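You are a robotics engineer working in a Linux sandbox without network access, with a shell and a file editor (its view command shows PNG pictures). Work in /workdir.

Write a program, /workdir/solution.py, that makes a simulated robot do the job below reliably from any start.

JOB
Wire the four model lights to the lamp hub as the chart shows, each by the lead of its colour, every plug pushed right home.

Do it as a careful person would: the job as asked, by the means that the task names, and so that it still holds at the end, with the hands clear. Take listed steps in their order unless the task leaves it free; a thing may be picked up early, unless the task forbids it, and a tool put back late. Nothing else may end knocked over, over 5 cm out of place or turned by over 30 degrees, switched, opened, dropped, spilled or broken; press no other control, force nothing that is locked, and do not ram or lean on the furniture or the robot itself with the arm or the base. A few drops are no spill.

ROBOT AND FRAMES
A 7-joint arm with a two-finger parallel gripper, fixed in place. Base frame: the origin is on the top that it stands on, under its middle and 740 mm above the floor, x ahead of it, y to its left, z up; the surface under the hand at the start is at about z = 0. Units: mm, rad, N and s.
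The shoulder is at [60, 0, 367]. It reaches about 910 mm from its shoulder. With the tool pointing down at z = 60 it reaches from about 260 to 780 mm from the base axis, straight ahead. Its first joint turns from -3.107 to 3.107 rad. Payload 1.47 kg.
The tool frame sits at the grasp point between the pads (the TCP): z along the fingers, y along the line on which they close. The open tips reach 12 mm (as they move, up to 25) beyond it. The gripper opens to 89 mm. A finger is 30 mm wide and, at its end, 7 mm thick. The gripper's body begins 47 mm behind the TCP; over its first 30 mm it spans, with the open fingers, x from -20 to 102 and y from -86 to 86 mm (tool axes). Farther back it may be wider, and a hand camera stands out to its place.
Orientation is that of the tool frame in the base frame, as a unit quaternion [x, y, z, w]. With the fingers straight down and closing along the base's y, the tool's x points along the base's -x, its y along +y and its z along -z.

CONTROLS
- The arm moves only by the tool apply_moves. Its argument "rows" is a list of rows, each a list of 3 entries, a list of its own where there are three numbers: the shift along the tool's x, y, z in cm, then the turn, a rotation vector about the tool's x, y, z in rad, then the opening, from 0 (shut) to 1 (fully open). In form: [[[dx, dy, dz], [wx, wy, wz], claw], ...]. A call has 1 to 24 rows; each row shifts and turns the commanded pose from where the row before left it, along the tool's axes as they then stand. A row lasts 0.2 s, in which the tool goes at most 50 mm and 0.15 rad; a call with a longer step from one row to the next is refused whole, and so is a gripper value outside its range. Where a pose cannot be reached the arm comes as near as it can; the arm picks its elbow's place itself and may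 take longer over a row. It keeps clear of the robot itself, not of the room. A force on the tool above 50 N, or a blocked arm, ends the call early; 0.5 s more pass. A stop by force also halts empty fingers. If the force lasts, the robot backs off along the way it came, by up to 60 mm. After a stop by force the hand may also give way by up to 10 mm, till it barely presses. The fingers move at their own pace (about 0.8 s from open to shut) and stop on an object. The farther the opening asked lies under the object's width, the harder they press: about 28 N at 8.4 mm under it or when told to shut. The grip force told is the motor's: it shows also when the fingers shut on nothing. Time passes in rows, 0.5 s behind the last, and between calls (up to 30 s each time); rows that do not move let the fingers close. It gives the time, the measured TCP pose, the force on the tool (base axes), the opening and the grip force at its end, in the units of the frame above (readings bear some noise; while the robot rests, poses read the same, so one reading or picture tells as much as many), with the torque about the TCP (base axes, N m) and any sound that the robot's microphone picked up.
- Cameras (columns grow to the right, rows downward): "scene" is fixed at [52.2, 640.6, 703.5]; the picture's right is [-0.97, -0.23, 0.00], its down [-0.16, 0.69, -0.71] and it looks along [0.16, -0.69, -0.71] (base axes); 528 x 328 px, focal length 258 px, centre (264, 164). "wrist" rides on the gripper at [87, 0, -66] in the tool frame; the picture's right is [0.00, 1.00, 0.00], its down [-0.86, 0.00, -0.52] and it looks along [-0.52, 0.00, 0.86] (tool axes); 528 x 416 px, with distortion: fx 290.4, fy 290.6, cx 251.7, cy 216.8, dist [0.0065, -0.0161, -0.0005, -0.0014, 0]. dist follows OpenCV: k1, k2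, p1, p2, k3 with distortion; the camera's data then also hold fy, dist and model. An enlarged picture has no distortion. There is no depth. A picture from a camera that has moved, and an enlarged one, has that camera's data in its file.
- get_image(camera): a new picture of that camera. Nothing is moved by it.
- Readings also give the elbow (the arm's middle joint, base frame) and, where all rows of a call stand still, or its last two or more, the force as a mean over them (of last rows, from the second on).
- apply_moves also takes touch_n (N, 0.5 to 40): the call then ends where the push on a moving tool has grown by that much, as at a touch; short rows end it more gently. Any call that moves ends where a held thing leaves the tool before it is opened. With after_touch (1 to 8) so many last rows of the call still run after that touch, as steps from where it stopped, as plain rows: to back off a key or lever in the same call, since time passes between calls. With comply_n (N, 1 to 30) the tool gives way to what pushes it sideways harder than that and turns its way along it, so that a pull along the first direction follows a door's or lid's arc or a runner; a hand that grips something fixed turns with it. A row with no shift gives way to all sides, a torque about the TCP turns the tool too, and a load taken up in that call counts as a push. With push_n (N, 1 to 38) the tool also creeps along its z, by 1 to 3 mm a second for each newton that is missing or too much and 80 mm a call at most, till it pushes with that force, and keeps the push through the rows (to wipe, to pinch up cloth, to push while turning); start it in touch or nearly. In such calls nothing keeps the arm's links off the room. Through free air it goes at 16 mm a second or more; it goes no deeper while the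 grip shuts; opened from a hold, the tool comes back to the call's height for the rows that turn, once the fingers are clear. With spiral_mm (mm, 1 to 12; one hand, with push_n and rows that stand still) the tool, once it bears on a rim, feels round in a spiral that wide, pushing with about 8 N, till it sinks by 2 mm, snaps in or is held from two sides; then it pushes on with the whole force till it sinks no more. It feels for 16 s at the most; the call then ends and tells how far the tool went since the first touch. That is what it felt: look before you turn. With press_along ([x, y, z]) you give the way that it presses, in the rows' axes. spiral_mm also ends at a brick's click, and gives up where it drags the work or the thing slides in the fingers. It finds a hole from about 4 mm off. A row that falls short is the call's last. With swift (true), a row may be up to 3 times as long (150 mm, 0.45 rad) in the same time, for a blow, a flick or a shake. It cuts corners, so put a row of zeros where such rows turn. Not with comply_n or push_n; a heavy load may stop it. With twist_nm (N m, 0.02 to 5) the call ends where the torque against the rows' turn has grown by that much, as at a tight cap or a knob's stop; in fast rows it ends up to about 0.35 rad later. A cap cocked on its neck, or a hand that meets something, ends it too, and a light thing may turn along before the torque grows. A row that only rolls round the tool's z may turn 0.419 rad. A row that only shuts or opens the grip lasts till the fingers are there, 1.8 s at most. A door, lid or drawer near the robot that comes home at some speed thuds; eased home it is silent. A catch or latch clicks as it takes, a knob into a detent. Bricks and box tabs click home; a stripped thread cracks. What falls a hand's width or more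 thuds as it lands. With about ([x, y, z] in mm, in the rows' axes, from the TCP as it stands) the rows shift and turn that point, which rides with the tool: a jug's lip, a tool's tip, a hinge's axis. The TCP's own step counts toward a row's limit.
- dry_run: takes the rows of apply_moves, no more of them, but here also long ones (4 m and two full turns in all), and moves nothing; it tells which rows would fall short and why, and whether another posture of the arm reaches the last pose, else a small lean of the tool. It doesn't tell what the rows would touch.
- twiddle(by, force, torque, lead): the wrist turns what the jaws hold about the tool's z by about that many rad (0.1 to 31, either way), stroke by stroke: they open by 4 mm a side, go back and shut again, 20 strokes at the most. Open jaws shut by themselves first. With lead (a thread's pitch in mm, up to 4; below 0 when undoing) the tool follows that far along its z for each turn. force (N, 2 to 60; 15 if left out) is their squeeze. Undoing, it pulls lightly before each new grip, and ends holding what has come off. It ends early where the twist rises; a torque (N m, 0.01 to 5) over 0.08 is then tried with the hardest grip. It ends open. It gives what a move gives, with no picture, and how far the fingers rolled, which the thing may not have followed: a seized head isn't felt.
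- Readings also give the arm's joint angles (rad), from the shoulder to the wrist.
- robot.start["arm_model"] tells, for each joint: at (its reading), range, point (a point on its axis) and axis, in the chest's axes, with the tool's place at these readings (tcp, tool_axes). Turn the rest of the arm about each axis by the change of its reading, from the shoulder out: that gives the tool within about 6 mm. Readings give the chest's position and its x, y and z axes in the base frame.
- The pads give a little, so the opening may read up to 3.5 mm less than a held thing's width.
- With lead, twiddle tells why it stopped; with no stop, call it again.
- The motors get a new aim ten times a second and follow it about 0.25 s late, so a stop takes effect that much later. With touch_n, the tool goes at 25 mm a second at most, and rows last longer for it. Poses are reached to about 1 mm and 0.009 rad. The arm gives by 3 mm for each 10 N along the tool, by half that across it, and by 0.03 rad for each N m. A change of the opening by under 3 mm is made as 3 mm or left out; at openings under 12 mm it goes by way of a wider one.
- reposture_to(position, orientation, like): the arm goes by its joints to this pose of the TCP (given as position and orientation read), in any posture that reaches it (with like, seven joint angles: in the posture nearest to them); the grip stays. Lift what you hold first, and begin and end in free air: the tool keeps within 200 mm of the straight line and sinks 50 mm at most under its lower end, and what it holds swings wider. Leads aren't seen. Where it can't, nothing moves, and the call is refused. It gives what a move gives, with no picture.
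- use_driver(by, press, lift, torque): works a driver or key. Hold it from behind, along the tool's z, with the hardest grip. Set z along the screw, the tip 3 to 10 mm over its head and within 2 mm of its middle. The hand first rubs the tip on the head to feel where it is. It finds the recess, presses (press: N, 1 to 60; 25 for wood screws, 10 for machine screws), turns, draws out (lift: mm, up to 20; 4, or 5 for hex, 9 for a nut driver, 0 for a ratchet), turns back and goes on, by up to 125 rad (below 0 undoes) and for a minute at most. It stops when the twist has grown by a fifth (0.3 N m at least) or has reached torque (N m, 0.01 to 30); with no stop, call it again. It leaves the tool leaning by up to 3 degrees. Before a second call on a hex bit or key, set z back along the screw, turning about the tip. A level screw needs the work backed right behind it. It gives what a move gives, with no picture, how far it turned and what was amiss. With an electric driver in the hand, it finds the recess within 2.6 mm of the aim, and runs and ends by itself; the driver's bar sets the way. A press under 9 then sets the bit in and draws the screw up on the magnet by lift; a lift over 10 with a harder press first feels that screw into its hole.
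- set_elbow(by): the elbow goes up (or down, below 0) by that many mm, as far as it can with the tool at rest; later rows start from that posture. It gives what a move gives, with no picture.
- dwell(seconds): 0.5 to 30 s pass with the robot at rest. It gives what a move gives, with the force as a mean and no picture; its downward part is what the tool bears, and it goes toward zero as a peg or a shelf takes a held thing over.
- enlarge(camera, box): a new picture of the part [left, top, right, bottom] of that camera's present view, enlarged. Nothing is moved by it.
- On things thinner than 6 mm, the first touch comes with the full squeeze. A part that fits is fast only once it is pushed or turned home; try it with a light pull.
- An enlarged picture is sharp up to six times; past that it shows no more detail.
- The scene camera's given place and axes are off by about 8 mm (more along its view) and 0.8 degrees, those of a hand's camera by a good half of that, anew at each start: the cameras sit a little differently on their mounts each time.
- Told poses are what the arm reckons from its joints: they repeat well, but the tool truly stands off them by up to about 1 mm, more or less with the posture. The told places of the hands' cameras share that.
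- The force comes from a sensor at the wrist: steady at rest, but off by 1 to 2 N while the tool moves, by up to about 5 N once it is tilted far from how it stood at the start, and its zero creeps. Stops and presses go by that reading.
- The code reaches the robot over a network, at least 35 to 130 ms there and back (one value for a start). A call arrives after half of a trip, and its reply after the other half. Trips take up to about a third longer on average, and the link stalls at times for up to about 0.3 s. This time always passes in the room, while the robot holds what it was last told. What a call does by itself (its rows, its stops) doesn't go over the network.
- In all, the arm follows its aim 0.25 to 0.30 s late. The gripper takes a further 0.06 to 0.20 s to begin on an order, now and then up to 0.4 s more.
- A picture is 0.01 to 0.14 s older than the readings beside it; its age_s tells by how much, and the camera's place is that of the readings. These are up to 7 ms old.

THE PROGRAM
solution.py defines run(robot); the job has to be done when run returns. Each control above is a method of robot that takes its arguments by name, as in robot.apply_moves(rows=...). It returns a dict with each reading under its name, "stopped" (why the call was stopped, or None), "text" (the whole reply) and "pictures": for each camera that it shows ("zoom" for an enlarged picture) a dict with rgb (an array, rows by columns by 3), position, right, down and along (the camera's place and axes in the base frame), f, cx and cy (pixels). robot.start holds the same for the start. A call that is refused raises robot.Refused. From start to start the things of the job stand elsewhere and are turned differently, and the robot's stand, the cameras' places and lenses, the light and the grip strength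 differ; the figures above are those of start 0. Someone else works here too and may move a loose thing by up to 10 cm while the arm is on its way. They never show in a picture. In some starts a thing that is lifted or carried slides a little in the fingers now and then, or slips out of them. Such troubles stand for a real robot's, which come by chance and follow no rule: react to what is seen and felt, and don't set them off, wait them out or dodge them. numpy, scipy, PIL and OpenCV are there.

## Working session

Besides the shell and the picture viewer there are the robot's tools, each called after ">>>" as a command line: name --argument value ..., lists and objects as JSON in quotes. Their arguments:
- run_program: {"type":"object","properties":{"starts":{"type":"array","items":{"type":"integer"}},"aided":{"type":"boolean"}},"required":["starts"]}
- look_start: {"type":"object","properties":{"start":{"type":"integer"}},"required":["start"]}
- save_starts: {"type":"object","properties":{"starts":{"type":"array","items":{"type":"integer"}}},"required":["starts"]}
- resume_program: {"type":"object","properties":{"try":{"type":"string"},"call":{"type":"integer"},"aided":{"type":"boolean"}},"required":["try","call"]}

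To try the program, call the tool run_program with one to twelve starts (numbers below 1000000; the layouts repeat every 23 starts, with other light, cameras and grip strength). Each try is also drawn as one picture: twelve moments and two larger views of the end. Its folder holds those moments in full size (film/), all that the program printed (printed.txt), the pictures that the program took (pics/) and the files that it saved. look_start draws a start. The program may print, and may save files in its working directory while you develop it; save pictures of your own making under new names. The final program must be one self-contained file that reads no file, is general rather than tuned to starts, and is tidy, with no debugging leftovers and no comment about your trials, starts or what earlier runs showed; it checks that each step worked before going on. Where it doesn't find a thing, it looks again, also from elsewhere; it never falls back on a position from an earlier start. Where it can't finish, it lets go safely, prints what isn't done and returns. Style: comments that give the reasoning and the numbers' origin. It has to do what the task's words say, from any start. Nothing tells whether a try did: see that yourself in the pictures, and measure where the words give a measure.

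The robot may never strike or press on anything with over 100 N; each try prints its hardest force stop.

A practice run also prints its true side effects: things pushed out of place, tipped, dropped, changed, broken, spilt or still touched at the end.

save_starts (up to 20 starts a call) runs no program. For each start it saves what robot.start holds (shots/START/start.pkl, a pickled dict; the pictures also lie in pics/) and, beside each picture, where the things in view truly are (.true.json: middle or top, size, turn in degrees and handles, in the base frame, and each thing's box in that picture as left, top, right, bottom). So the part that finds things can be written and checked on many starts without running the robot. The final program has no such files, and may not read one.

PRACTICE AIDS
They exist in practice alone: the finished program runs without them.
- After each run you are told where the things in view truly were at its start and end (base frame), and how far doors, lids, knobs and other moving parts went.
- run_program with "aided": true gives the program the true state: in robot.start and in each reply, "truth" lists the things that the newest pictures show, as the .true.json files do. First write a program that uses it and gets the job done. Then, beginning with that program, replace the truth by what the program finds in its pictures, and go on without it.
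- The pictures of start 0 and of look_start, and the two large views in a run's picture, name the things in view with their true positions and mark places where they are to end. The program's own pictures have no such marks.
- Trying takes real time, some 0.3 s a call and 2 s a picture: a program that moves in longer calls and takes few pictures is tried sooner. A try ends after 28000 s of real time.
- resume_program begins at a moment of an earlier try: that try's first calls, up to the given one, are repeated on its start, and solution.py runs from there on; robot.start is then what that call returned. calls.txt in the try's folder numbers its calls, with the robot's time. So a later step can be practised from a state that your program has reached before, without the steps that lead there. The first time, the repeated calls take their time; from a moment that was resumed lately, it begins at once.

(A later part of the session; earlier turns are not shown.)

View /workdir/v/a.png

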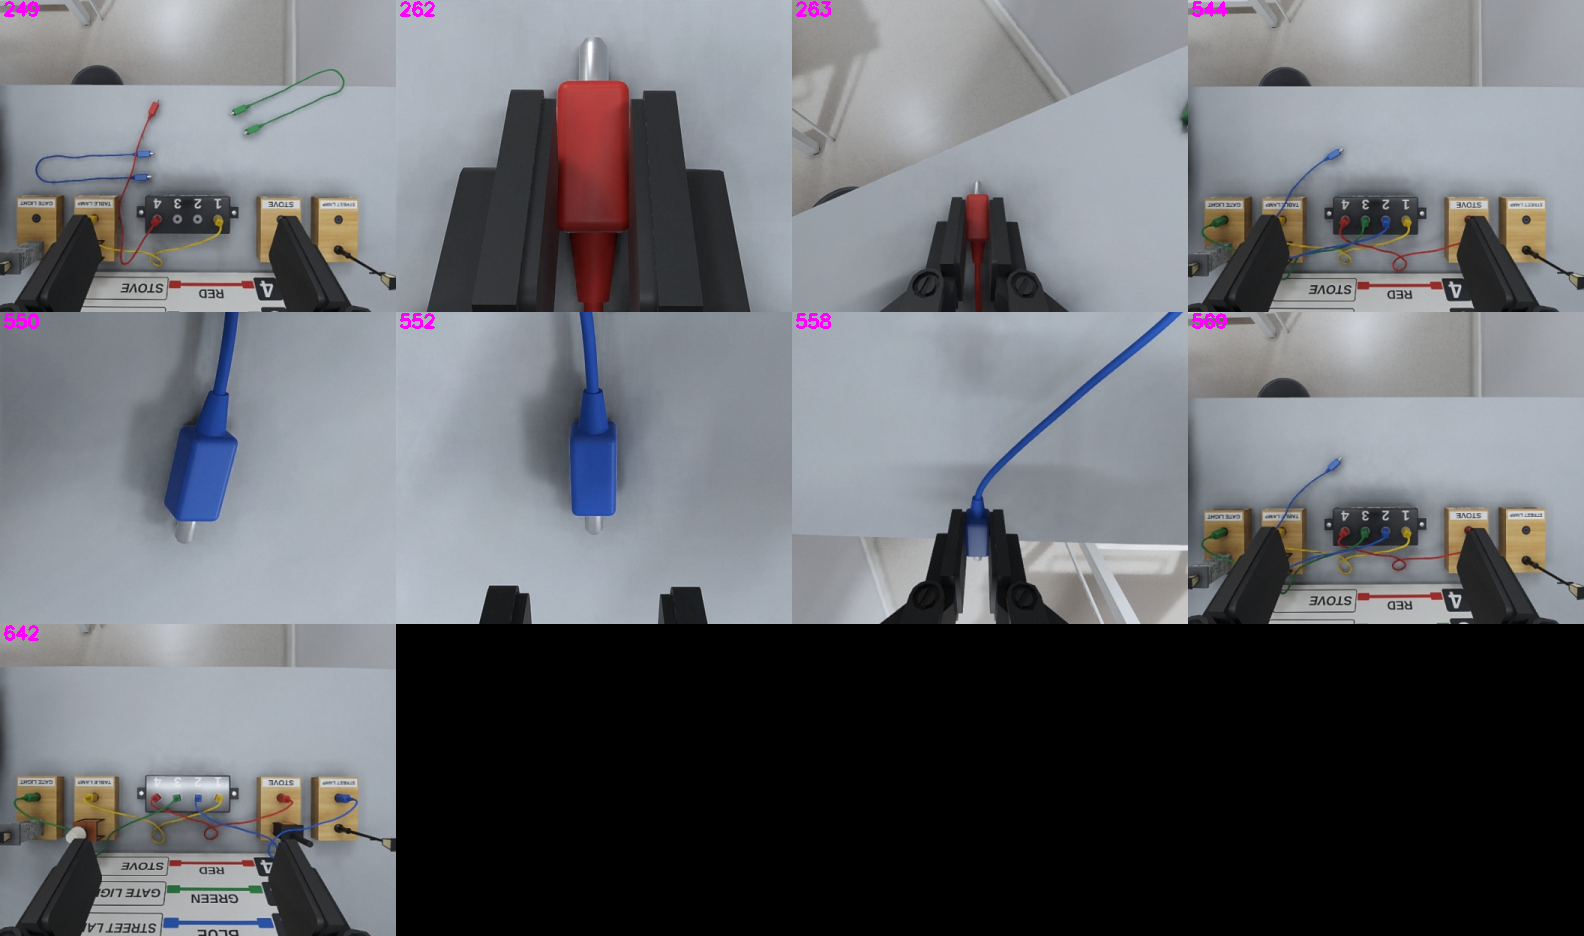

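```bash
cd /workdir && ls && ls src dev && cat mk.sh && wc -l src/*.py
```

```text
__pycache__
dev
fits.pkl
log.txt
mk.sh
mont.py
pics
runs
shots
solution.py
src
start0
v
dev:
base.py
dbg.py
draw.py
e1.py
e2.py
e3.py
e4.py
ends.py
first.py
fits.py
give.py
k0.py
lg.sh
mkres.py
mkv.sh
old_spot.py
over.py
pic_at.py
show.py
src_v1
src_v2
src_v3
t1.py
t10.py
t11.py
t12.py
t13.py
t14.py
t15.py
t16.py
t2.py
t20.py
t21.py
t3.py
t30.py
t4.py
t5.py
t6.py
t7.py
t8.py
t9.py
tri.py
util.py
x1.py
x2.py
x3.py
x4.py
x5.py
x6.py
x7.py

src:
a_head.py
b_pic.py
c_arm.py
d_sockets.py
e_chart.py
f_plugs.py
g_bench.py
h_plan.py
i_job.py
cd /workdir; cat src/*.py dev/dbg.py $1 > solution.py; python3 -m py_compile solution.py && wc -l solution.py
   73 src/a_head.py
  105 src/b_pic.py
  216 src/c_arm.py
  108 src/d_sockets.py
   53 src/e_chart.py
  151 src/f_plugs.py
   94 src/g_bench.py
  184 src/h_plan.py
  529 src/i_job.py
 1513 total
```

```bash
cd /workdir && cat src/a_head.py src/b_pic.py src/c_arm.py
```

```text
"""Wire four model lights to the lamp hub as the chart shows.

The plugs lie flat and the sockets face up, so each plug has to be turned by
90 degrees in the hand's pitch: it is taken with the hand leaning far over
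behind it, and stands upright once the hand leans the other way.  A plug that
the hand cannot lean over is first moved to a better place, gripped from above.

Everything is found with the wrist camera, whose mounting error is fitted from
several views of the sockets.  Lengths are in mm, angles in rad, forces in N.
"""
import collections
import contextlib
import itertools

import cv2
import numpy as np
from scipy.optimize import least_squares, linear_sum_assignment
from scipy.spatial import cKDTree
from scipy.spatial.transform import Rotation

UP = np.array([0.0, 0.0, 1.0])
DEG = np.pi / 180

# The parts, as measured in enlarged pictures.
SOCKET_Z = 28.0          # top of the hub and of the lights' bases
SOCKET_RADIUS = 9.0      # the disc round each hole
PORT_PITCH = 40.0
LABEL_AHEAD = 28.0       # a light's label, in front of its socket
CHART_BEHIND = 105.0     # the chart's foot lies at least this far behind the sockets
CHART_LEAN = 20 * DEG
TABLE_AHEAD = 270.0      # the table's edge, in front of the sockets
PLUG_HALF = 6.5          # the body is 13 mm square ...
BODY_LENGTH = 26.0       # ... and this long; a plug's origin is the middle of its front
EDGE_RADIUS = 2.0
PIN_LENGTH = 9.0
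BOOT_LENGTH = 11.0
BOOT_RADII = (4.25, 2.5)
CORD_RADIUS = 1.6

# The robot.
FULL_OPENING = 88.8
CAMERA_TILT = 31 * DEG   # the lean at which the wrist camera looks straight down
LEVER = 300.0            # mm that weigh as much as one rad in the kinematics
HIGH = 360.0             # a change of posture may sink 50 mm and must still clear the 265 mm chart


class Trouble(Exception):
    """A step did not work; the caller tries again or gives up."""


def unit(v):
    return np.asarray(v, float) / np.linalg.norm(v)


def heading(angle):
    """Level unit vector(s) at that angle from the base's x."""
    angle = np.asarray(angle, float)
    return np.stack([np.cos(angle), np.sin(angle), np.zeros_like(angle)], -1)


def bearing(v):
    v = np.asarray(v, float)
    return np.arctan2(v[..., 1], v[..., 0])


def wrapped(angle):
    return (angle + np.pi) % (2 * np.pi) - np.pi


def at_height(point, z):
    return np.array([point[0], point[1], z], float)


# --------------------------------------------------------------------------
# Pictures
# --------------------------------------------------------------------------

class Picture:
    """A wrist picture with its camera's geometry.

    `mount` corrects the told pose of the camera (shift and rotation vector in
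    the camera's own axes); `gains` make the grey table neutral.
    """

    def __init__(self, data, mount=np.zeros(6), gains=np.ones(3)):
        self.data = data
        self.rgb = (np.asarray(data["rgb"], np.float32) * gains).astype(np.float32)
        self.f = np.array([data["f"], data.get("fy", data["f"])], float)
        self.centre = np.array([data["cx"], data["cy"]], float)
        self.dist = np.array(data.get("dist", np.zeros(5)), float)
        self.remount(mount)

    def remount(self, mount):
        told = np.column_stack([self.data[k] for k in ("right", "down", "along")])
        self.eye = np.asarray(self.data["position"], float) + told @ mount[:3]
        self.axes = told @ Rotation.from_rotvec(mount[3:]).as_matrix()

    def project(self, points):
        d = (np.asarray(points, float) - self.eye) @ self.axes
        xy = d[..., :2] / np.maximum(d[..., 2:], 1e-3)
        xy = np.clip(xy, -2, 2)      # far outside the picture the lens model folds back
        x, y = xy[..., 0], xy[..., 1]
        k1, k2, p1, p2, k3 = self.dist
        r = np.minimum(x * x + y * y, 2.0)
        radial = 1 + r * (k1 + r * (k2 + r * k3))
        xy = np.stack([x * radial + 2 * p1 * x * y + p2 * (r + 2 * x * x),
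                       y * radial + 2 * p2 * x * y + p1 * (r + 2 * y * y)], -1)
        return self.centre + self.f * xy

    def rays(self, pixels):
        camera = np.array([[self.f[0], 0, self.centre[0]], [0, self.f[1], self.centre[1]], [0, 0, 1]])
        pixels = np.asarray(pixels, float)
        xy = cv2.undistortPoints(pixels.reshape(-1, 1, 2), camera, self.dist).reshape(pixels.shape)
        return np.concatenate([xy, np.ones_like(xy[..., :1])], -1) @ self.axes.T

    def on_plane(self, pixels, point, normal=UP):
        rays = self.rays(pixels)
        return self.eye + rays * ((point - self.eye) @ normal / (rays @ normal))[..., None]

    def scale(self, point):
        """Pixels per mm at that point."""
        return self.f[0] / ((np.asarray(point) - self.eye) @ self.axes[:, 2])

    def inside(self, pixels, margin=0):
        height, width = self.rgb.shape[:2]
        return ((pixels >= margin) & (pixels <= np.array([width, height]) - 1 - margin)).all(-1)

    def sample(self, pixels, layer=None):
        """Values at a 2-D array of pixel places; zero outside the picture."""
        return cv2.remap(self.rgb if layer is None else layer, np.asarray(pixels, np.float32), None,
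                         cv2.INTER_LINEAR)

    def flatten(self, grid, step, layer=None):
        """The picture as it lies on a grid of points, `step` apart."""
        layer = self.rgb if layer is None else layer
        shrink = self.scale(grid[grid.shape[0] // 2, grid.shape[1] // 2]) * step
        if shrink > 1.5:
            layer = cv2.GaussianBlur(layer, (0, 0), 0.4 * shrink)
        return self.sample(self.project(grid), layer)


def plane_grid(middle, half_width, half_height, step, right=(1, 0, 0), down=(0, 1, 0)):
    cols = np.arange(-round(half_width / step), round(half_width / step) + 1) * step
    rows = np.arange(-round(half_height / step), round(half_height / step) + 1) * step
    return middle + cols[None, :, None] * np.array(right) + rows[:, None, None] * np.array(down)


def grey_gains(rgb):
    """Channel gains that take the cast off the table, the commonest pale thing in an overview."""
    pixels = np.asarray(rgb, float).reshape(-1, 3)
    top = pixels.max(1)
    pale = (np.ptp(pixels, axis=1) < 0.25 * top) & (top > 0.6 * np.median(top)) & (top < 250)
    tint = np.median(pixels[pale] / pixels[pale].mean(1, keepdims=True), 0)
    return 1 / tint


def hue_saturation_value(rgb):
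    return cv2.split(cv2.cvtColor(rgb, cv2.COLOR_RGB2HSV))


def ring_mean(layer, inner, outer):
    """Mean of a layer over a ring (radii in pixels) round every pixel."""
    span = np.arange(-int(outer), int(outer) + 1)
    radius = np.hypot(*np.meshgrid(span, span))
    kernel = ((radius >= inner) & (radius <= outer)).astype(np.float32)
    return cv2.filter2D(layer.astype(np.float32), -1, kernel / kernel.sum())


def peaks(score, least, apart):
    """Row and column of the local maxima above `least`, the best first."""
    top = cv2.dilate(score, np.ones((2 * apart + 1, 2 * apart + 1), np.uint8))
    found = []
    for place in sorted(map(tuple, np.argwhere((score >= top) & (score > least))), key=lambda p: -score[p]):
        if all(np.hypot(place[0] - r, place[1] - c) > apart for r, c in found):
            found.append(place)
    return found


# --------------------------------------------------------------------------
# The arm.  A pose is (x, y, z, yaw, lean): the fingers always close along a
# level line, the camera side faces `yaw`, and `lean` tips the fingers that way.
# --------------------------------------------------------------------------

def tool_axes(pose):
    pose = np.asarray(pose, float)
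    ahead, cos, sin = heading(pose[..., 3]), np.cos(pose[..., 4:]), np.sin(pose[..., 4:])
    x, z = ahead * cos + UP * sin, ahead * sin - UP * cos
    return np.stack([x, np.cross(z, x), z], -1)


def rotation_vector(matrix):
    return Rotation.from_matrix(matrix).as_rotvec()


def pose_with(in_tool, place, yaw, lean):
    """The pose(s) that bring a point of the hand to `place`."""
    place = np.asarray(place, float)
    shape = np.broadcast_shapes(place.shape[:-1], np.shape(yaw), np.shape(lean))
    pose = np.zeros(shape + (5,))
    pose[..., 3], pose[..., 4] = yaw, lean
    pose[..., :3] = place - (tool_axes(pose) @ np.asarray(in_tool, float)[..., None])[..., 0]
    return pose


def shifted(pose, by):
    return pose + np.concatenate([by, np.zeros(np.shape(by)[:-1] + (2,))], -1)


def in_steps(start, waypoints, mm, rad):
    """Poses along straight pieces, at most that far apart (also for a batch of paths)."""
    for end in waypoints:
        change = end - start
        count = max(np.linalg.norm(change[..., :3], axis=-1).max() / mm,
                    np.linalg.norm(change[..., 3:], axis=-1).max() / rad, 1)
        for part in np.linspace(0, 1, int(np.ceil(count)) + 1)[1:]:
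            yield start + part * change
        start = end


class Chain:
    """The arm's kinematics, for many postures at once."""

    def __init__(self, start):
        model, chest = start["arm_model"], np.array(start["chest position"], float)
        self.points = np.array(model["point"]) + chest
        self.axes = np.array([unit(axis) for axis in model["axis"]])
        self.cross = np.cross(np.eye(3), self.axes[:, None])
        self.zero = np.array(model["at"], float)
        self.tcp = np.array(model["tcp"]) + chest
        self.tool = Rotation.from_matrix(np.array(model["tool_axes"]).T).as_matrix()
        self.low, self.high = np.array(model["range"], float).T

    def forward(self, q):
        """TCP, tool axes, and a point and direction of each joint's axis."""
        turn, shift = np.broadcast_to(np.eye(3), (len(q), 3, 3)), np.zeros((len(q), 3))
        points, axes = np.empty((2, len(q), 7, 3))
        for j, angle in enumerate((q - self.zero).T[..., None, None]):
            points[:, j], axes[:, j] = turn @ self.points[j] + shift, turn @ self.axes[j]
            cross = self.cross[j]
            turn = turn @ (np.eye(3) + np.sin(angle) * cross + (1 - np.cos(angle)) * (cross @ cross))
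            shift = points[:, j] - turn @ self.points[j]
        return turn @ self.tcp + shift, turn @ self.tool, points, axes

    def toward(self, q, pose, third=None):
        """The least change of the joints toward a pose, as the robot's controller takes it,
        and the miss before it.  `third` asks for an angle of joint 3, which swings the elbow."""
        tcp, tool, points, axes = self.forward(q)
        turn = rotation_vector(tool_axes(pose) @ tool.transpose(0, 2, 1))
        miss = np.hstack([(pose[..., :3] - tcp) / LEVER, turn])
        jacobian = np.concatenate([np.cross(axes, tcp[:, None] - points) / LEVER, axes], -1)
        if third is not None:
            miss = np.column_stack([miss, third - q[:, 2]])
            jacobian = np.concatenate([jacobian, np.broadcast_to(np.eye(7)[:, 2:3], (len(q), 7, 1))], -1)
        normal = jacobian.transpose(0, 2, 1) @ jacobian + 2e-4 * np.eye(miss.shape[1])
        change = (jacobian @ np.linalg.solve(normal, miss[..., None]))[..., 0]
        change *= 0.4 / np.maximum(np.abs(change).max(1, keepdims=True), 0.4)
        return change, LEVER * np.linalg.norm(miss[:, :6], axis=1)

    def margin(self, q):
        return np.minimum(q - self.low, self.high - q).min(-1)

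    def reserve(self, q):
        """How much farther the wrist could get from the shoulder before the elbow is straight."""
        joints = self.forward(q)[2][:, [1, 3, 5]]
        upper, fore, span = np.linalg.norm(joints - np.roll(joints, -1, 1), axis=2).T
        return upper + fore - span

    def postures(self, pose, thirds=(0, -0.4, 0.4, -0.8, 0.8)):
        """Elbow-up postures that reach a pose, the least swung first."""
        thirds = np.array(thirds, float)
        azimuth = bearing(pose[:3] - self.points[0])
        q = np.tile([azimuth, 0, 0, 1.5, 0, 1.5, wrapped(azimuth - pose[3])], (len(thirds), 1))
        for _ in range(40):
            change, miss = self.toward(q, pose, thirds)
            q = q + change
        q[:, 6] = wrapped(q[:, 6])
        return q[(miss < 0.5) & (self.margin(q) > 0.05)]


class Arm:
    """Moves and pictures."""

    def __init__(self, robot):
        self.robot = robot
        self.chain = Chain(robot.start)
        self.mount, self.gains = np.zeros(6), np.ones(3)
        self.yaw, self.opening = 0.0, FULL_OPENING
        self.note(robot.start)
        self.lens = dict(robot.start["pictures"]["wrist"])
        self.camera_place = self.axes.T @ (np.array(self.lens["position"]) - self.tcp)
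        self.camera_axes = {k: self.axes.T @ np.array(self.lens[k]) for k in ("right", "down", "along")}

    def note(self, reply):
        self.reply = reply
        self.tcp = np.array(reply["position"], float)
        self.axes = Rotation.from_quat(reply["orientation"]).as_matrix()
        self.force = np.array(reply["ft_force"], float)
        self.width = reply["gripper_width"]
        self.joints = np.array(reply["joint angles"], float)
        self.yaw += wrapped(bearing(self.axes[:, 1]) + np.pi / 2 - self.yaw)
        lean = np.arctan2(self.axes[:, 2] @ heading(self.yaw), -self.axes[2, 2])
        self.pose = np.array([*self.tcp, self.yaw, lean])
        return reply

    def row(self, shift=(0, 0, 0), turn=(0, 0, 0)):
        return [[float(v) / 10 for v in shift], [float(v) for v in turn], self.opening / FULL_OPENING]

    def rows(self, poses):
        rows, tcp, axes = [], self.tcp, self.axes
        for pose in poses:
            rows.append(self.row(axes.T @ (pose[:3] - tcp), rotation_vector(axes.T @ tool_axes(pose))))
            tcp, axes = pose[:3], tool_axes(pose)
        return rows

    def can_follow(self, waypoints):
        """Ask the robot, which also keeps clear of its own body, whether a path is in reach."""
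        try:
            rows = self.rows(in_steps(self.pose, waypoints, 150, 0.6))
            return "would fall short" not in self.robot.dry_run(rows=rows)["text"]
        except self.robot.Refused:
            return False

    def move(self, *waypoints, step=40.0, **options):
        """Go through the waypoints; False if something stopped the arm."""
        poses = list(in_steps(self.pose, waypoints, step, min(0.13, step / 200)))
        poses.append(poses[-1])      # a row at rest lets the arm settle
        for first in range(0, len(poses), 24):
            part = poses[first:first + 24]
            rows, self.yaw = self.rows(part), part[-1][3]
            if self.note(self.robot.apply_moves(rows=rows, **options))["stopped"]:
                return False
            if np.linalg.norm(self.tcp - part[-1][:3]) > 8 or np.abs(self.axes - tool_axes(part[-1])).max() > 0.06:
                raise Trouble("the arm fell short of a pose")
        return True

    def go(self, *waypoints, **options):
        """A move that should meet nothing."""
        if not self.move(*waypoints, **options):
            raise Trouble(f"a move was {self.reply['stopped'].split(';')[0]}")

    def nudge(self, shift, turn=np.zeros(3)):
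        """Shift and turn the commanded pose, which under load lies beyond the measured one."""
        self.note(self.robot.apply_moves(rows=[self.row(self.axes.T @ shift / 2, self.axes.T @ turn / 2)] * 2))

    def grip(self, opening):
        self.opening = float(opening)
        self.note(self.robot.apply_moves(rows=[self.row()]))

    def rest(self, seconds=0.5):
        self.note(self.robot.dwell(seconds=seconds))

    def fly(self, pose, posture=None):
        """Take the empty hand to a high pose, by the joints."""
        if posture is None:
            postures = self.chain.postures(pose)
            if not len(postures):
                raise Trouble("a pose is out of reach")
            posture = postures[0]
        if self.tcp[2] < HIGH - 5:
            with contextlib.suppress(Trouble):      # as high as the arm gets in this posture
                self.go(shifted(self.pose, (HIGH - self.tcp[2]) * UP))
        self.yaw = pose[3]      # yaw is counted on past a half turn, so that routes say which way round
        try:
            self.note(self.robot.reposture_to(
                position=pose[:3].tolist(), like=posture.tolist(),
                orientation=Rotation.from_matrix(tool_axes(pose)).as_quat().tolist()))
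        except self.robot.Refused as refusal:
            raise Trouble(f"a change of posture was refused: {refusal}")
        self.rest()

    def viewpoint(self, target, distance, yaw, lean):
        """The pose from which the camera sees `target` in the middle of its picture."""
        return pose_with(self.camera_place + distance * self.camera_axes["along"], target, yaw, lean)

    def outlook(self):
        """The camera's present geometry, without taking a picture."""
        told = {k: self.axes @ axis for k, axis in self.camera_axes.items()}
        return Picture({**self.lens, **told, "position": self.tcp + self.axes @ self.camera_place}, self.mount)

    def look(self, points=None, border=0.0):
        """A wrist picture; with `points`, one enlarged to show them and `border` mm round them."""
        if points is None:
            data = self.robot.get_image(camera="wrist")["pictures"]["wrist"]
        else:
            view, points = self.outlook(), np.reshape(points, (-1, 3))
            pixels, size = view.project(points), np.array(view.rgb.shape[1::-1])
            need = np.ptp(pixels, axis=0) + 2 * border * view.scale(points).max()
            box = size * np.clip((need / size).max(), 1 / 6, 1)
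            corner = np.clip((pixels.min(0) + pixels.max(0) - box) / 2, 0, size - box)
            box = [int(v) for v in (*corner, *(corner + box))]
            data = self.robot.enlarge(camera="wrist", box=box)["pictures"]["zoom"]
        return Picture(data, self.mount, self.gains)
```

```bash
cd /workdir && cat src/g_bench.py src/h_plan.py
```

```text
# --------------------------------------------------------------------------
# Room for the hand
# --------------------------------------------------------------------------

# Balls (x, y, z, radius) that cover the nearly shut hand, in the tool's axes.
HAND = np.array([(x, side * y, z, r) for x, y, z, r in (
    (11, 16, 21, 4.5), (-11, 16, 21, 4.5), (9, 18.5, 2, 6.5), (-9, 18.5, 2, 6.5),      # fingers
    (0, 26, -24, 15), (0, 48, -42, 18),                                    # knuckles
    (0, 24, -72, 30), (0, 16, -112, 37), (-38, 0, -98, 20),                # body
    (90, 0, -80, 19), (60, 0, -102, 14),                                   # camera
    (0, 0, -160, 47), (0, 0, -205, 47), (0, 0, -250, 48),                  # wrist
) for side in ((1, -1) if y else (1,))], float)
FINGERS = 8
FOREARM_RADIUS = 55.0


class Bench:
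    """The fixed things: sockets (the hub's first), and boxes round all that the hand must miss."""

    def __init__(self, sockets, front):
        self.sockets, self.front = sockets, front
        self.hub = sockets[:4].mean(0)
        self.right = np.cross(UP, front)
        self.table = self.hub[2] - SOCKET_Z
        self.standing = set()      # the sockets with a plug in them
        # A box is its middle, its half sizes and its axes.
        self.plugs = [self.box(socket, 8, -8, 8, SOCKET_Z + BODY_LENGTH + BOOT_LENGTH) for socket in sockets]
        self.bases = [self.box(self.hub, 85, -29, 45, SOCKET_Z),
                      *(self.box(socket, 40, -83, 43, SOCKET_Z) for socket in sockets[4:])]
        models = [self.box(socket, 24, -80, -40, 170) for socket in sockets[4:]]
        slope = np.cos(CHART_LEAN) * UP - np.sin(CHART_LEAN) * front
        face = np.cross(self.right, slope)
        chart = (self.spot(0, -CHART_BEHIND) + 140 * slope - 100 * face, (300, 145, 100),
                 np.column_stack([self.right, slope, face]))
        plate, column = ((17, 42, 84), (128, 173, 16), np.eye(3)), ((60, 0, 260), (65, 65, 160), np.eye(3))
        self.boxes = [*self.bases, *models, chart, plate, column]      # the last two are the robot's

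    def box(self, place, half_width, back, ahead, height):
        middle = at_height(place + (back + ahead) / 2 * self.front, self.table + height / 2)
        return middle, (half_width, (ahead - back) / 2, height / 2), np.column_stack([self.right, self.front, UP])

    def on_base(self, point):
        """Whether a point is over the hub or a light's base."""
        return any((np.abs((point - middle) @ axes) < half)[:2].all() for middle, half, axes in self.bases)

    def spot(self, across, ahead, height=0.0):
        level = self.hub + np.multiply.outer(across, self.right) + np.multiply.outer(ahead, self.front)
        return level + (height - SOCKET_Z) * UP

    def across(self, point):
        return (point[..., :3] - self.hub) @ self.right

    def ahead(self, point):
        return (point[..., :3] - self.hub) @ self.front

    def clearance(self, centres, radii):
        """The least gap between any of these balls and any box, for each set of balls."""
        gap = np.full(centres.shape[:-1], np.inf)
        for middle, half, axes in self.boxes + [self.plugs[n] for n in self.standing]:
            beyond = np.maximum(np.abs((centres - middle) @ axes) - half, 0)
            gap = np.minimum(gap, np.einsum("...i,...i", beyond, beyond))
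        return (np.sqrt(gap) - radii).min(-1)

    def hand_clearance(self, poses):
        centres = poses[:, None, :3] + HAND[:, :3] @ tool_axes(poses).transpose(0, 2, 1)
        return self.clearance(centres[:, FINGERS:], HAND[FINGERS:, 3]).clip(
            None, 3 * self.clearance(centres[:, :FINGERS], HAND[:FINGERS, 3]))      # these are meant to come close


def shortfall(value, wanted):
    return np.maximum(1 - value / wanted, 0) ** 2


def rehearse(chain, bench, q, start, waypoints):
    """Follow a batch of paths as the controller would.  Gives the last postures and a risk:
    0 with room to spare everywhere, 1 at a touch or a joint's end, more beyond."""
    risk = np.zeros(len(q))
    for pose in in_steps(start, waypoints, 30, 0.18):
        before, length = q, 0.02 + np.linalg.norm((pose - start) / [LEVER, LEVER, LEVER, 1, 1], axis=-1)
        for _ in range(3):
            change, miss = chain.toward(q, pose)
            q = q + change
        _, _, points, axes = chain.forward(q)
        forearm = points[:, 5, None] - axes[:, 4, None] * np.array([0, 100, 200])[:, None]
        gap = np.minimum(bench.hand_clearance(np.broadcast_to(pose, (len(q), 5))),
                         bench.clearance(forearm, FOREARM_RADIUS))
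        gap = np.minimum(gap, forearm[..., 2].min(1) - FOREARM_RADIUS - bench.table)
        whirl = np.abs(q - before).max(1) / length      # large near a singular posture
        risk = np.max([risk, shortfall(gap, 14), shortfall(chain.margin(q), 0.25), miss / 4,
                       (np.maximum(whirl - 2.5, 0) / 4) ** 2], 0)
        start = pose
    return q, risk


# --------------------------------------------------------------------------
# Routes.  The ways take one pose or a batch of them.
# --------------------------------------------------------------------------

# The socket that a plug is meant for, where its lead's other end is, and whether that end is plugged in.
Errand = collections.namedtuple("Errand", "socket other tied")

# The hand's leans over a lying plug, with their costs.  More lean puts more of the pads on the
# plug; at 67 degrees the hand's body meets the table, and under 45 the camera meets it at the socket.
LEANS = {60 * DEG: 0.0, 52 * DEG: 0.8, 45 * DEG: 2.0}
TIP_MIDDLE = np.array([0.0, 0, 25])      # the end of the nearly shut fingers, in the tool's axes
HEEL = np.array([-15.0, 0, 25])          # its corner that is lowest over a lying plug
TOE = np.array([15.0, 0, 25])            # its corner that is lowest at the socket
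TOE_CLEAR = 4.0                          # above the socket, when the plug is home
CARRY = 95.0                             # of a plug's front above the sockets: clear of seated plugs
ARC = 280.0                              # from its tether, a plug lifts all of a 440 mm cord, with slack to spare
UNSAFE = 100.0                           # the cost of a route that touches something or is out of reach


def from_above(plug, flip=0.0, back=BODY_LENGTH / 2):
    """The upright hand across a plug, that far behind its front; `flip` is 0 or a half turn.
    The tips end 2 mm below the plug's axis, which keeps them above any cord that lies beside it."""
    return pose_with(TIP_MIDDLE - [0, 0, 2], along_plug(plug, -back), plug[..., 3] + flip, 0)


def beside(bench, plug, flip=0.0):
    """The upright hand over a plug and off to its open side, from where its height and tilt show."""
    left = heading(plug[3] + np.pi / 2)
    return shifted(from_above(plug, flip), 130 * UP + np.copysign(100, (bench.spot(0, 150) - plug[:3]) @ left) * left)


def leaning_over(plug, lean, clear=1.0):
    """The hand leaning back over a lying plug, with its heel that far above the table."""
    back = TOE_CLEAR + (TOE - HEEL)[0] * np.cos(lean)
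    return pose_with(HEEL, along_plug(plug, -back) + (clear - PLUG_HALF) * UP, plug[..., 3], lean)


def high_over(pose):
    return np.array([*pose[:2], HIGH, pose[3], 0])


def hold_of(hand, plug):
    """How a plug sits in the hand: its front in the tool's axes, and its lean less the hand's."""
    return tool_axes(hand).T @ (plug[:3] - hand[:3]), plug[4] - hand[4]


def toe_height(hold):
    """How far the fingers stay above the socket when a plug so held is home."""
    point, lean = hold
    return (TOE - point) @ tool_axes([0, 0, 0, 0, -lean])[2]


def well_held(hold):
    """Whether a plug so held lies between the pads, and goes in far enough to stand before they meet the socket."""
    return -2.5 < toe_height(hold) < BODY_LENGTH / 2 and 10 * DEG < hold[1] < 55 * DEG


def way_to_move(bench, grasp, down):
    """From one place to another on the table; coming down forward lays the cord straight behind."""
    lift = (60 if bench.ahead(grasp) > 60 else 140) * UP      # the second clears the seated plugs' cords
    return [shifted(grasp, lift), shifted(down, lift - 30 * heading(down[..., 3])), shifted(down, 20 * UP)]


def way_to_socket(bench, hand, hold, errand, yaw):
    """From leaning over a plug to holding it upright in a socket.  A first end stays low, so that the
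    other is only dragged.  A second end goes in an arc, which lifts the cord off the seated plugs, and
    dips behind the hub: the slack then falls to the back, clear of the sockets and the loose leads."""
    def aloft(place):
        rise = ARC ** 2 - np.sum((place - other)[:2] ** 2) if tied else 0
        return at_height(place, socket[2] + np.sqrt(max(rise, CARRY ** 2)))

    (point, lean), (socket, other, tied) = hold, errand
    start = hand[:3] + tool_axes(hand) @ point
    over = socket + CARRY * UP
    if tied:      # the hand keeps between the inner lights' models while it is behind the row
        behind = bench.spot(np.clip(bench.across(socket + other - bench.hub) / 2, -60, 60), -60, 140)
        before = bench.spot(np.clip(bench.across(socket), -110, 110), 20, over[2] + 10)
        middle = [(aloft(behind), 0), (behind, 0), (before, -lean)]
    else:
        middle = [(aloft((start + socket) / 2 + 30 * bench.front), 0), (over + 60 * bench.front, -lean)]
    return [shifted(hand, 40 * UP), pose_with(point, aloft(start), hand[3], 10 * DEG),
            *(pose_with(point, place, yaw, tilt) for place, tilt in (*middle, (over, -lean), (socket, -lean)))]


def risk_cost(risk):
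    return 3 * risk + 5 * risk ** 2 + UNSAFE * (risk > 1)


def turns(starts, ends):
    """All ways of turning from each start to each end, short of 250 degrees: which start, which end, how far."""
    short = wrapped(ends - np.reshape(starts, (-1, 1)))
    turn = np.stack([short, short - 2 * np.pi * np.sign(short)], -1)
    rows, cols, _ = np.nonzero(np.abs(turn) < 250 * DEG)
    return rows, cols, turn[np.abs(turn) < 250 * DEG]


def plan_insertion(chain, bench, q, hand, hold, errand):
    """The ways on to a socket from some postures at one pose, the best first: cost, which posture, last yaw."""
    point, lean = hold
    yaws = bearing(bench.front) + np.arange(-90, 91, 10) * DEG
    room = bench.hand_clearance(pose_with(point, errand.socket, yaws, -lean))
    rows, _, turn = turns(np.full(len(q), hand[3]), yaws[room > min(6, room.max() - 4)])
    yaw = hand[3] + turn
    q, risk = rehearse(chain, bench, q[rows], hand, way_to_socket(bench, hand, hold, errand, yaw))
    # To push, the arm must aim some 15 mm beyond where it is, which it cannot at full stretch.
    risk = np.maximum(risk, 1.3 * shortfall(chain.reserve(q), 30))
    # Turning twists the lead, which may throw its loose end about.  Leaning to the front keeps
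    # the fingers out of the way of the neighbouring ports' cords.
    cost = risk_cost(risk) + 0.3 * turn ** 2 + 0.6 * wrapped(yaw - bearing(bench.front)) ** 2
    if not errand.tied:      # a cord that trails under the hand would come between the plug and the socket
        cost += 3 * shortfall(np.abs(wrapped(yaw - bearing(errand.other - errand.socket))), 55 * DEG)
    order = np.argsort(cost)
    return cost[order], rows[order], yaw[order]


def plan_taking(chain, bench, plug, errand):
    """The best way to take a lying plug for a socket: cost, the posture high over it, and the lean."""
    best, top = (UNSAFE, None, None), high_over(beside(bench, plug))
    postures = chain.postures(top)
    for lean, extra in LEANS.items():
        if len(postures) and extra < best[0]:
            grasp = leaning_over(plug, lean)
            q, risk = rehearse(chain, bench, postures, top, [beside(bench, plug), shifted(grasp, 40 * UP), grasp])
            if risk.min() <= 1:
                cost, rows, _ = plan_insertion(chain, bench, q, grasp, hold_of(grasp, plug), errand)
                cost += extra + (risk_cost(risk) + 0.3 * np.abs(postures[:, 2]))[rows]
                if cost.min() < best[0]:
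                    best = (cost.min(), postures[rows[cost.argmin()]], lean)
    return best


def open_places(bench, litter, plug, errand):
    """Poses in front of the row in which a plug could be set down, with their costs: a few for each yaw.
    `litter` holds the points of the table where something lies."""
    across, ahead, yaw = (a.ravel() for a in np.meshgrid(
        np.arange(-260, 261, 20), np.arange(85, 206, 15), bearing(bench.front) + np.arange(18) * 20 * DEG))
    places = np.column_stack([bench.spot(across, ahead, PLUG_HALF), yaw, np.full(len(yaw), LYING)])
    tree = cKDTree(litter[:, :2])
    gap = np.min([tree.query(along_plug(places, d)[:, :2])[0] for d in (5, -15, -35)], 0)
    cost = 6 * shortfall(gap, 36) + np.linalg.norm(places[:, :3] - plug[:3], axis=1) / 300
    cost += 4 * shortfall(bench.hand_clearance(leaning_over(places, 52 * DEG)), 25)
    if errand.tied:      # the cord springs back unless it runs straight on into the plug, about 190 mm out
        away = places[:, :3] - errand.other
        cost += 2 * wrapped(bearing(away) - yaw) ** 2 + ((np.linalg.norm(away, axis=1) - 190) / 40) ** 2
    else:      # the lead's loop, 200 mm behind the plug, should stay on the table
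        cost += np.maximum(bench.ahead(along_plug(places, -200)) - TABLE_AHEAD, 0) / 20
    chosen = []
    for value in np.unique(yaw):
        left = np.flatnonzero(yaw == value)
        for _ in range(4):
            chosen.append(left[cost[left].argmin()])
            left = left[np.linalg.norm(places[left, :2] - places[chosen[-1], :2], axis=1) > 55]
    return places[chosen], cost[chosen]


def plan_moving(chain, bench, plug, back, litter, errand):
    """For a plug that lies badly: the posture high over it, the hand's flip, and a better pose for it."""
    places, costs = open_places(bench, litter, plug, errand)
    moves = []
    for flip in (0, np.pi):
        grasp, view = from_above(plug, flip, back), beside(bench, plug, flip)
        postures = chain.postures(high_over(view))
        if len(postures):
            low, risk = rehearse(chain, bench, postures, high_over(view), [view, shifted(grasp, 70 * UP), grasp])
            rows, cols, turn = turns(np.full(len(postures), plug[3]), places[:, 3])
            goals = np.column_stack([places[cols, :3], plug[3] + turn, places[cols, 4]])
            _, more = rehearse(chain, bench, low[rows], grasp, way_to_move(bench, grasp, from_above(goals, flip, back)))
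            cost = (costs[cols] + 0.25 * turn ** 2 + risk_cost(np.maximum(risk[rows], more))
                    + 0.3 * np.abs(postures[rows, 2]))
            moves += zip(cost, cols, postures[rows], [flip] * len(rows), goals)
    best, tried = (UNSAFE, None), set()
    for cost, place, posture, flip, goal in sorted(moves, key=lambda move: move[0]):
        if place not in tried and cost < best[0] - 1:
            tried.add(place)
            # Even a pose from which the plug cannot be taken yet is worth having, out in the open.
            cost += min(plan_taking(chain, bench, goal, errand)[0], 15)
            if cost < best[0]:
                best = (cost, (posture, flip, goal))
    if best[1] is None:
        raise Trouble("no safe way to move a plug was found")
    log("moving", round(best[0], 2), len(tried), best[1][1], best[1][2][:2].round(), np.degrees([plug[3], best[1][2][3]]).round())
    return best[1]
```

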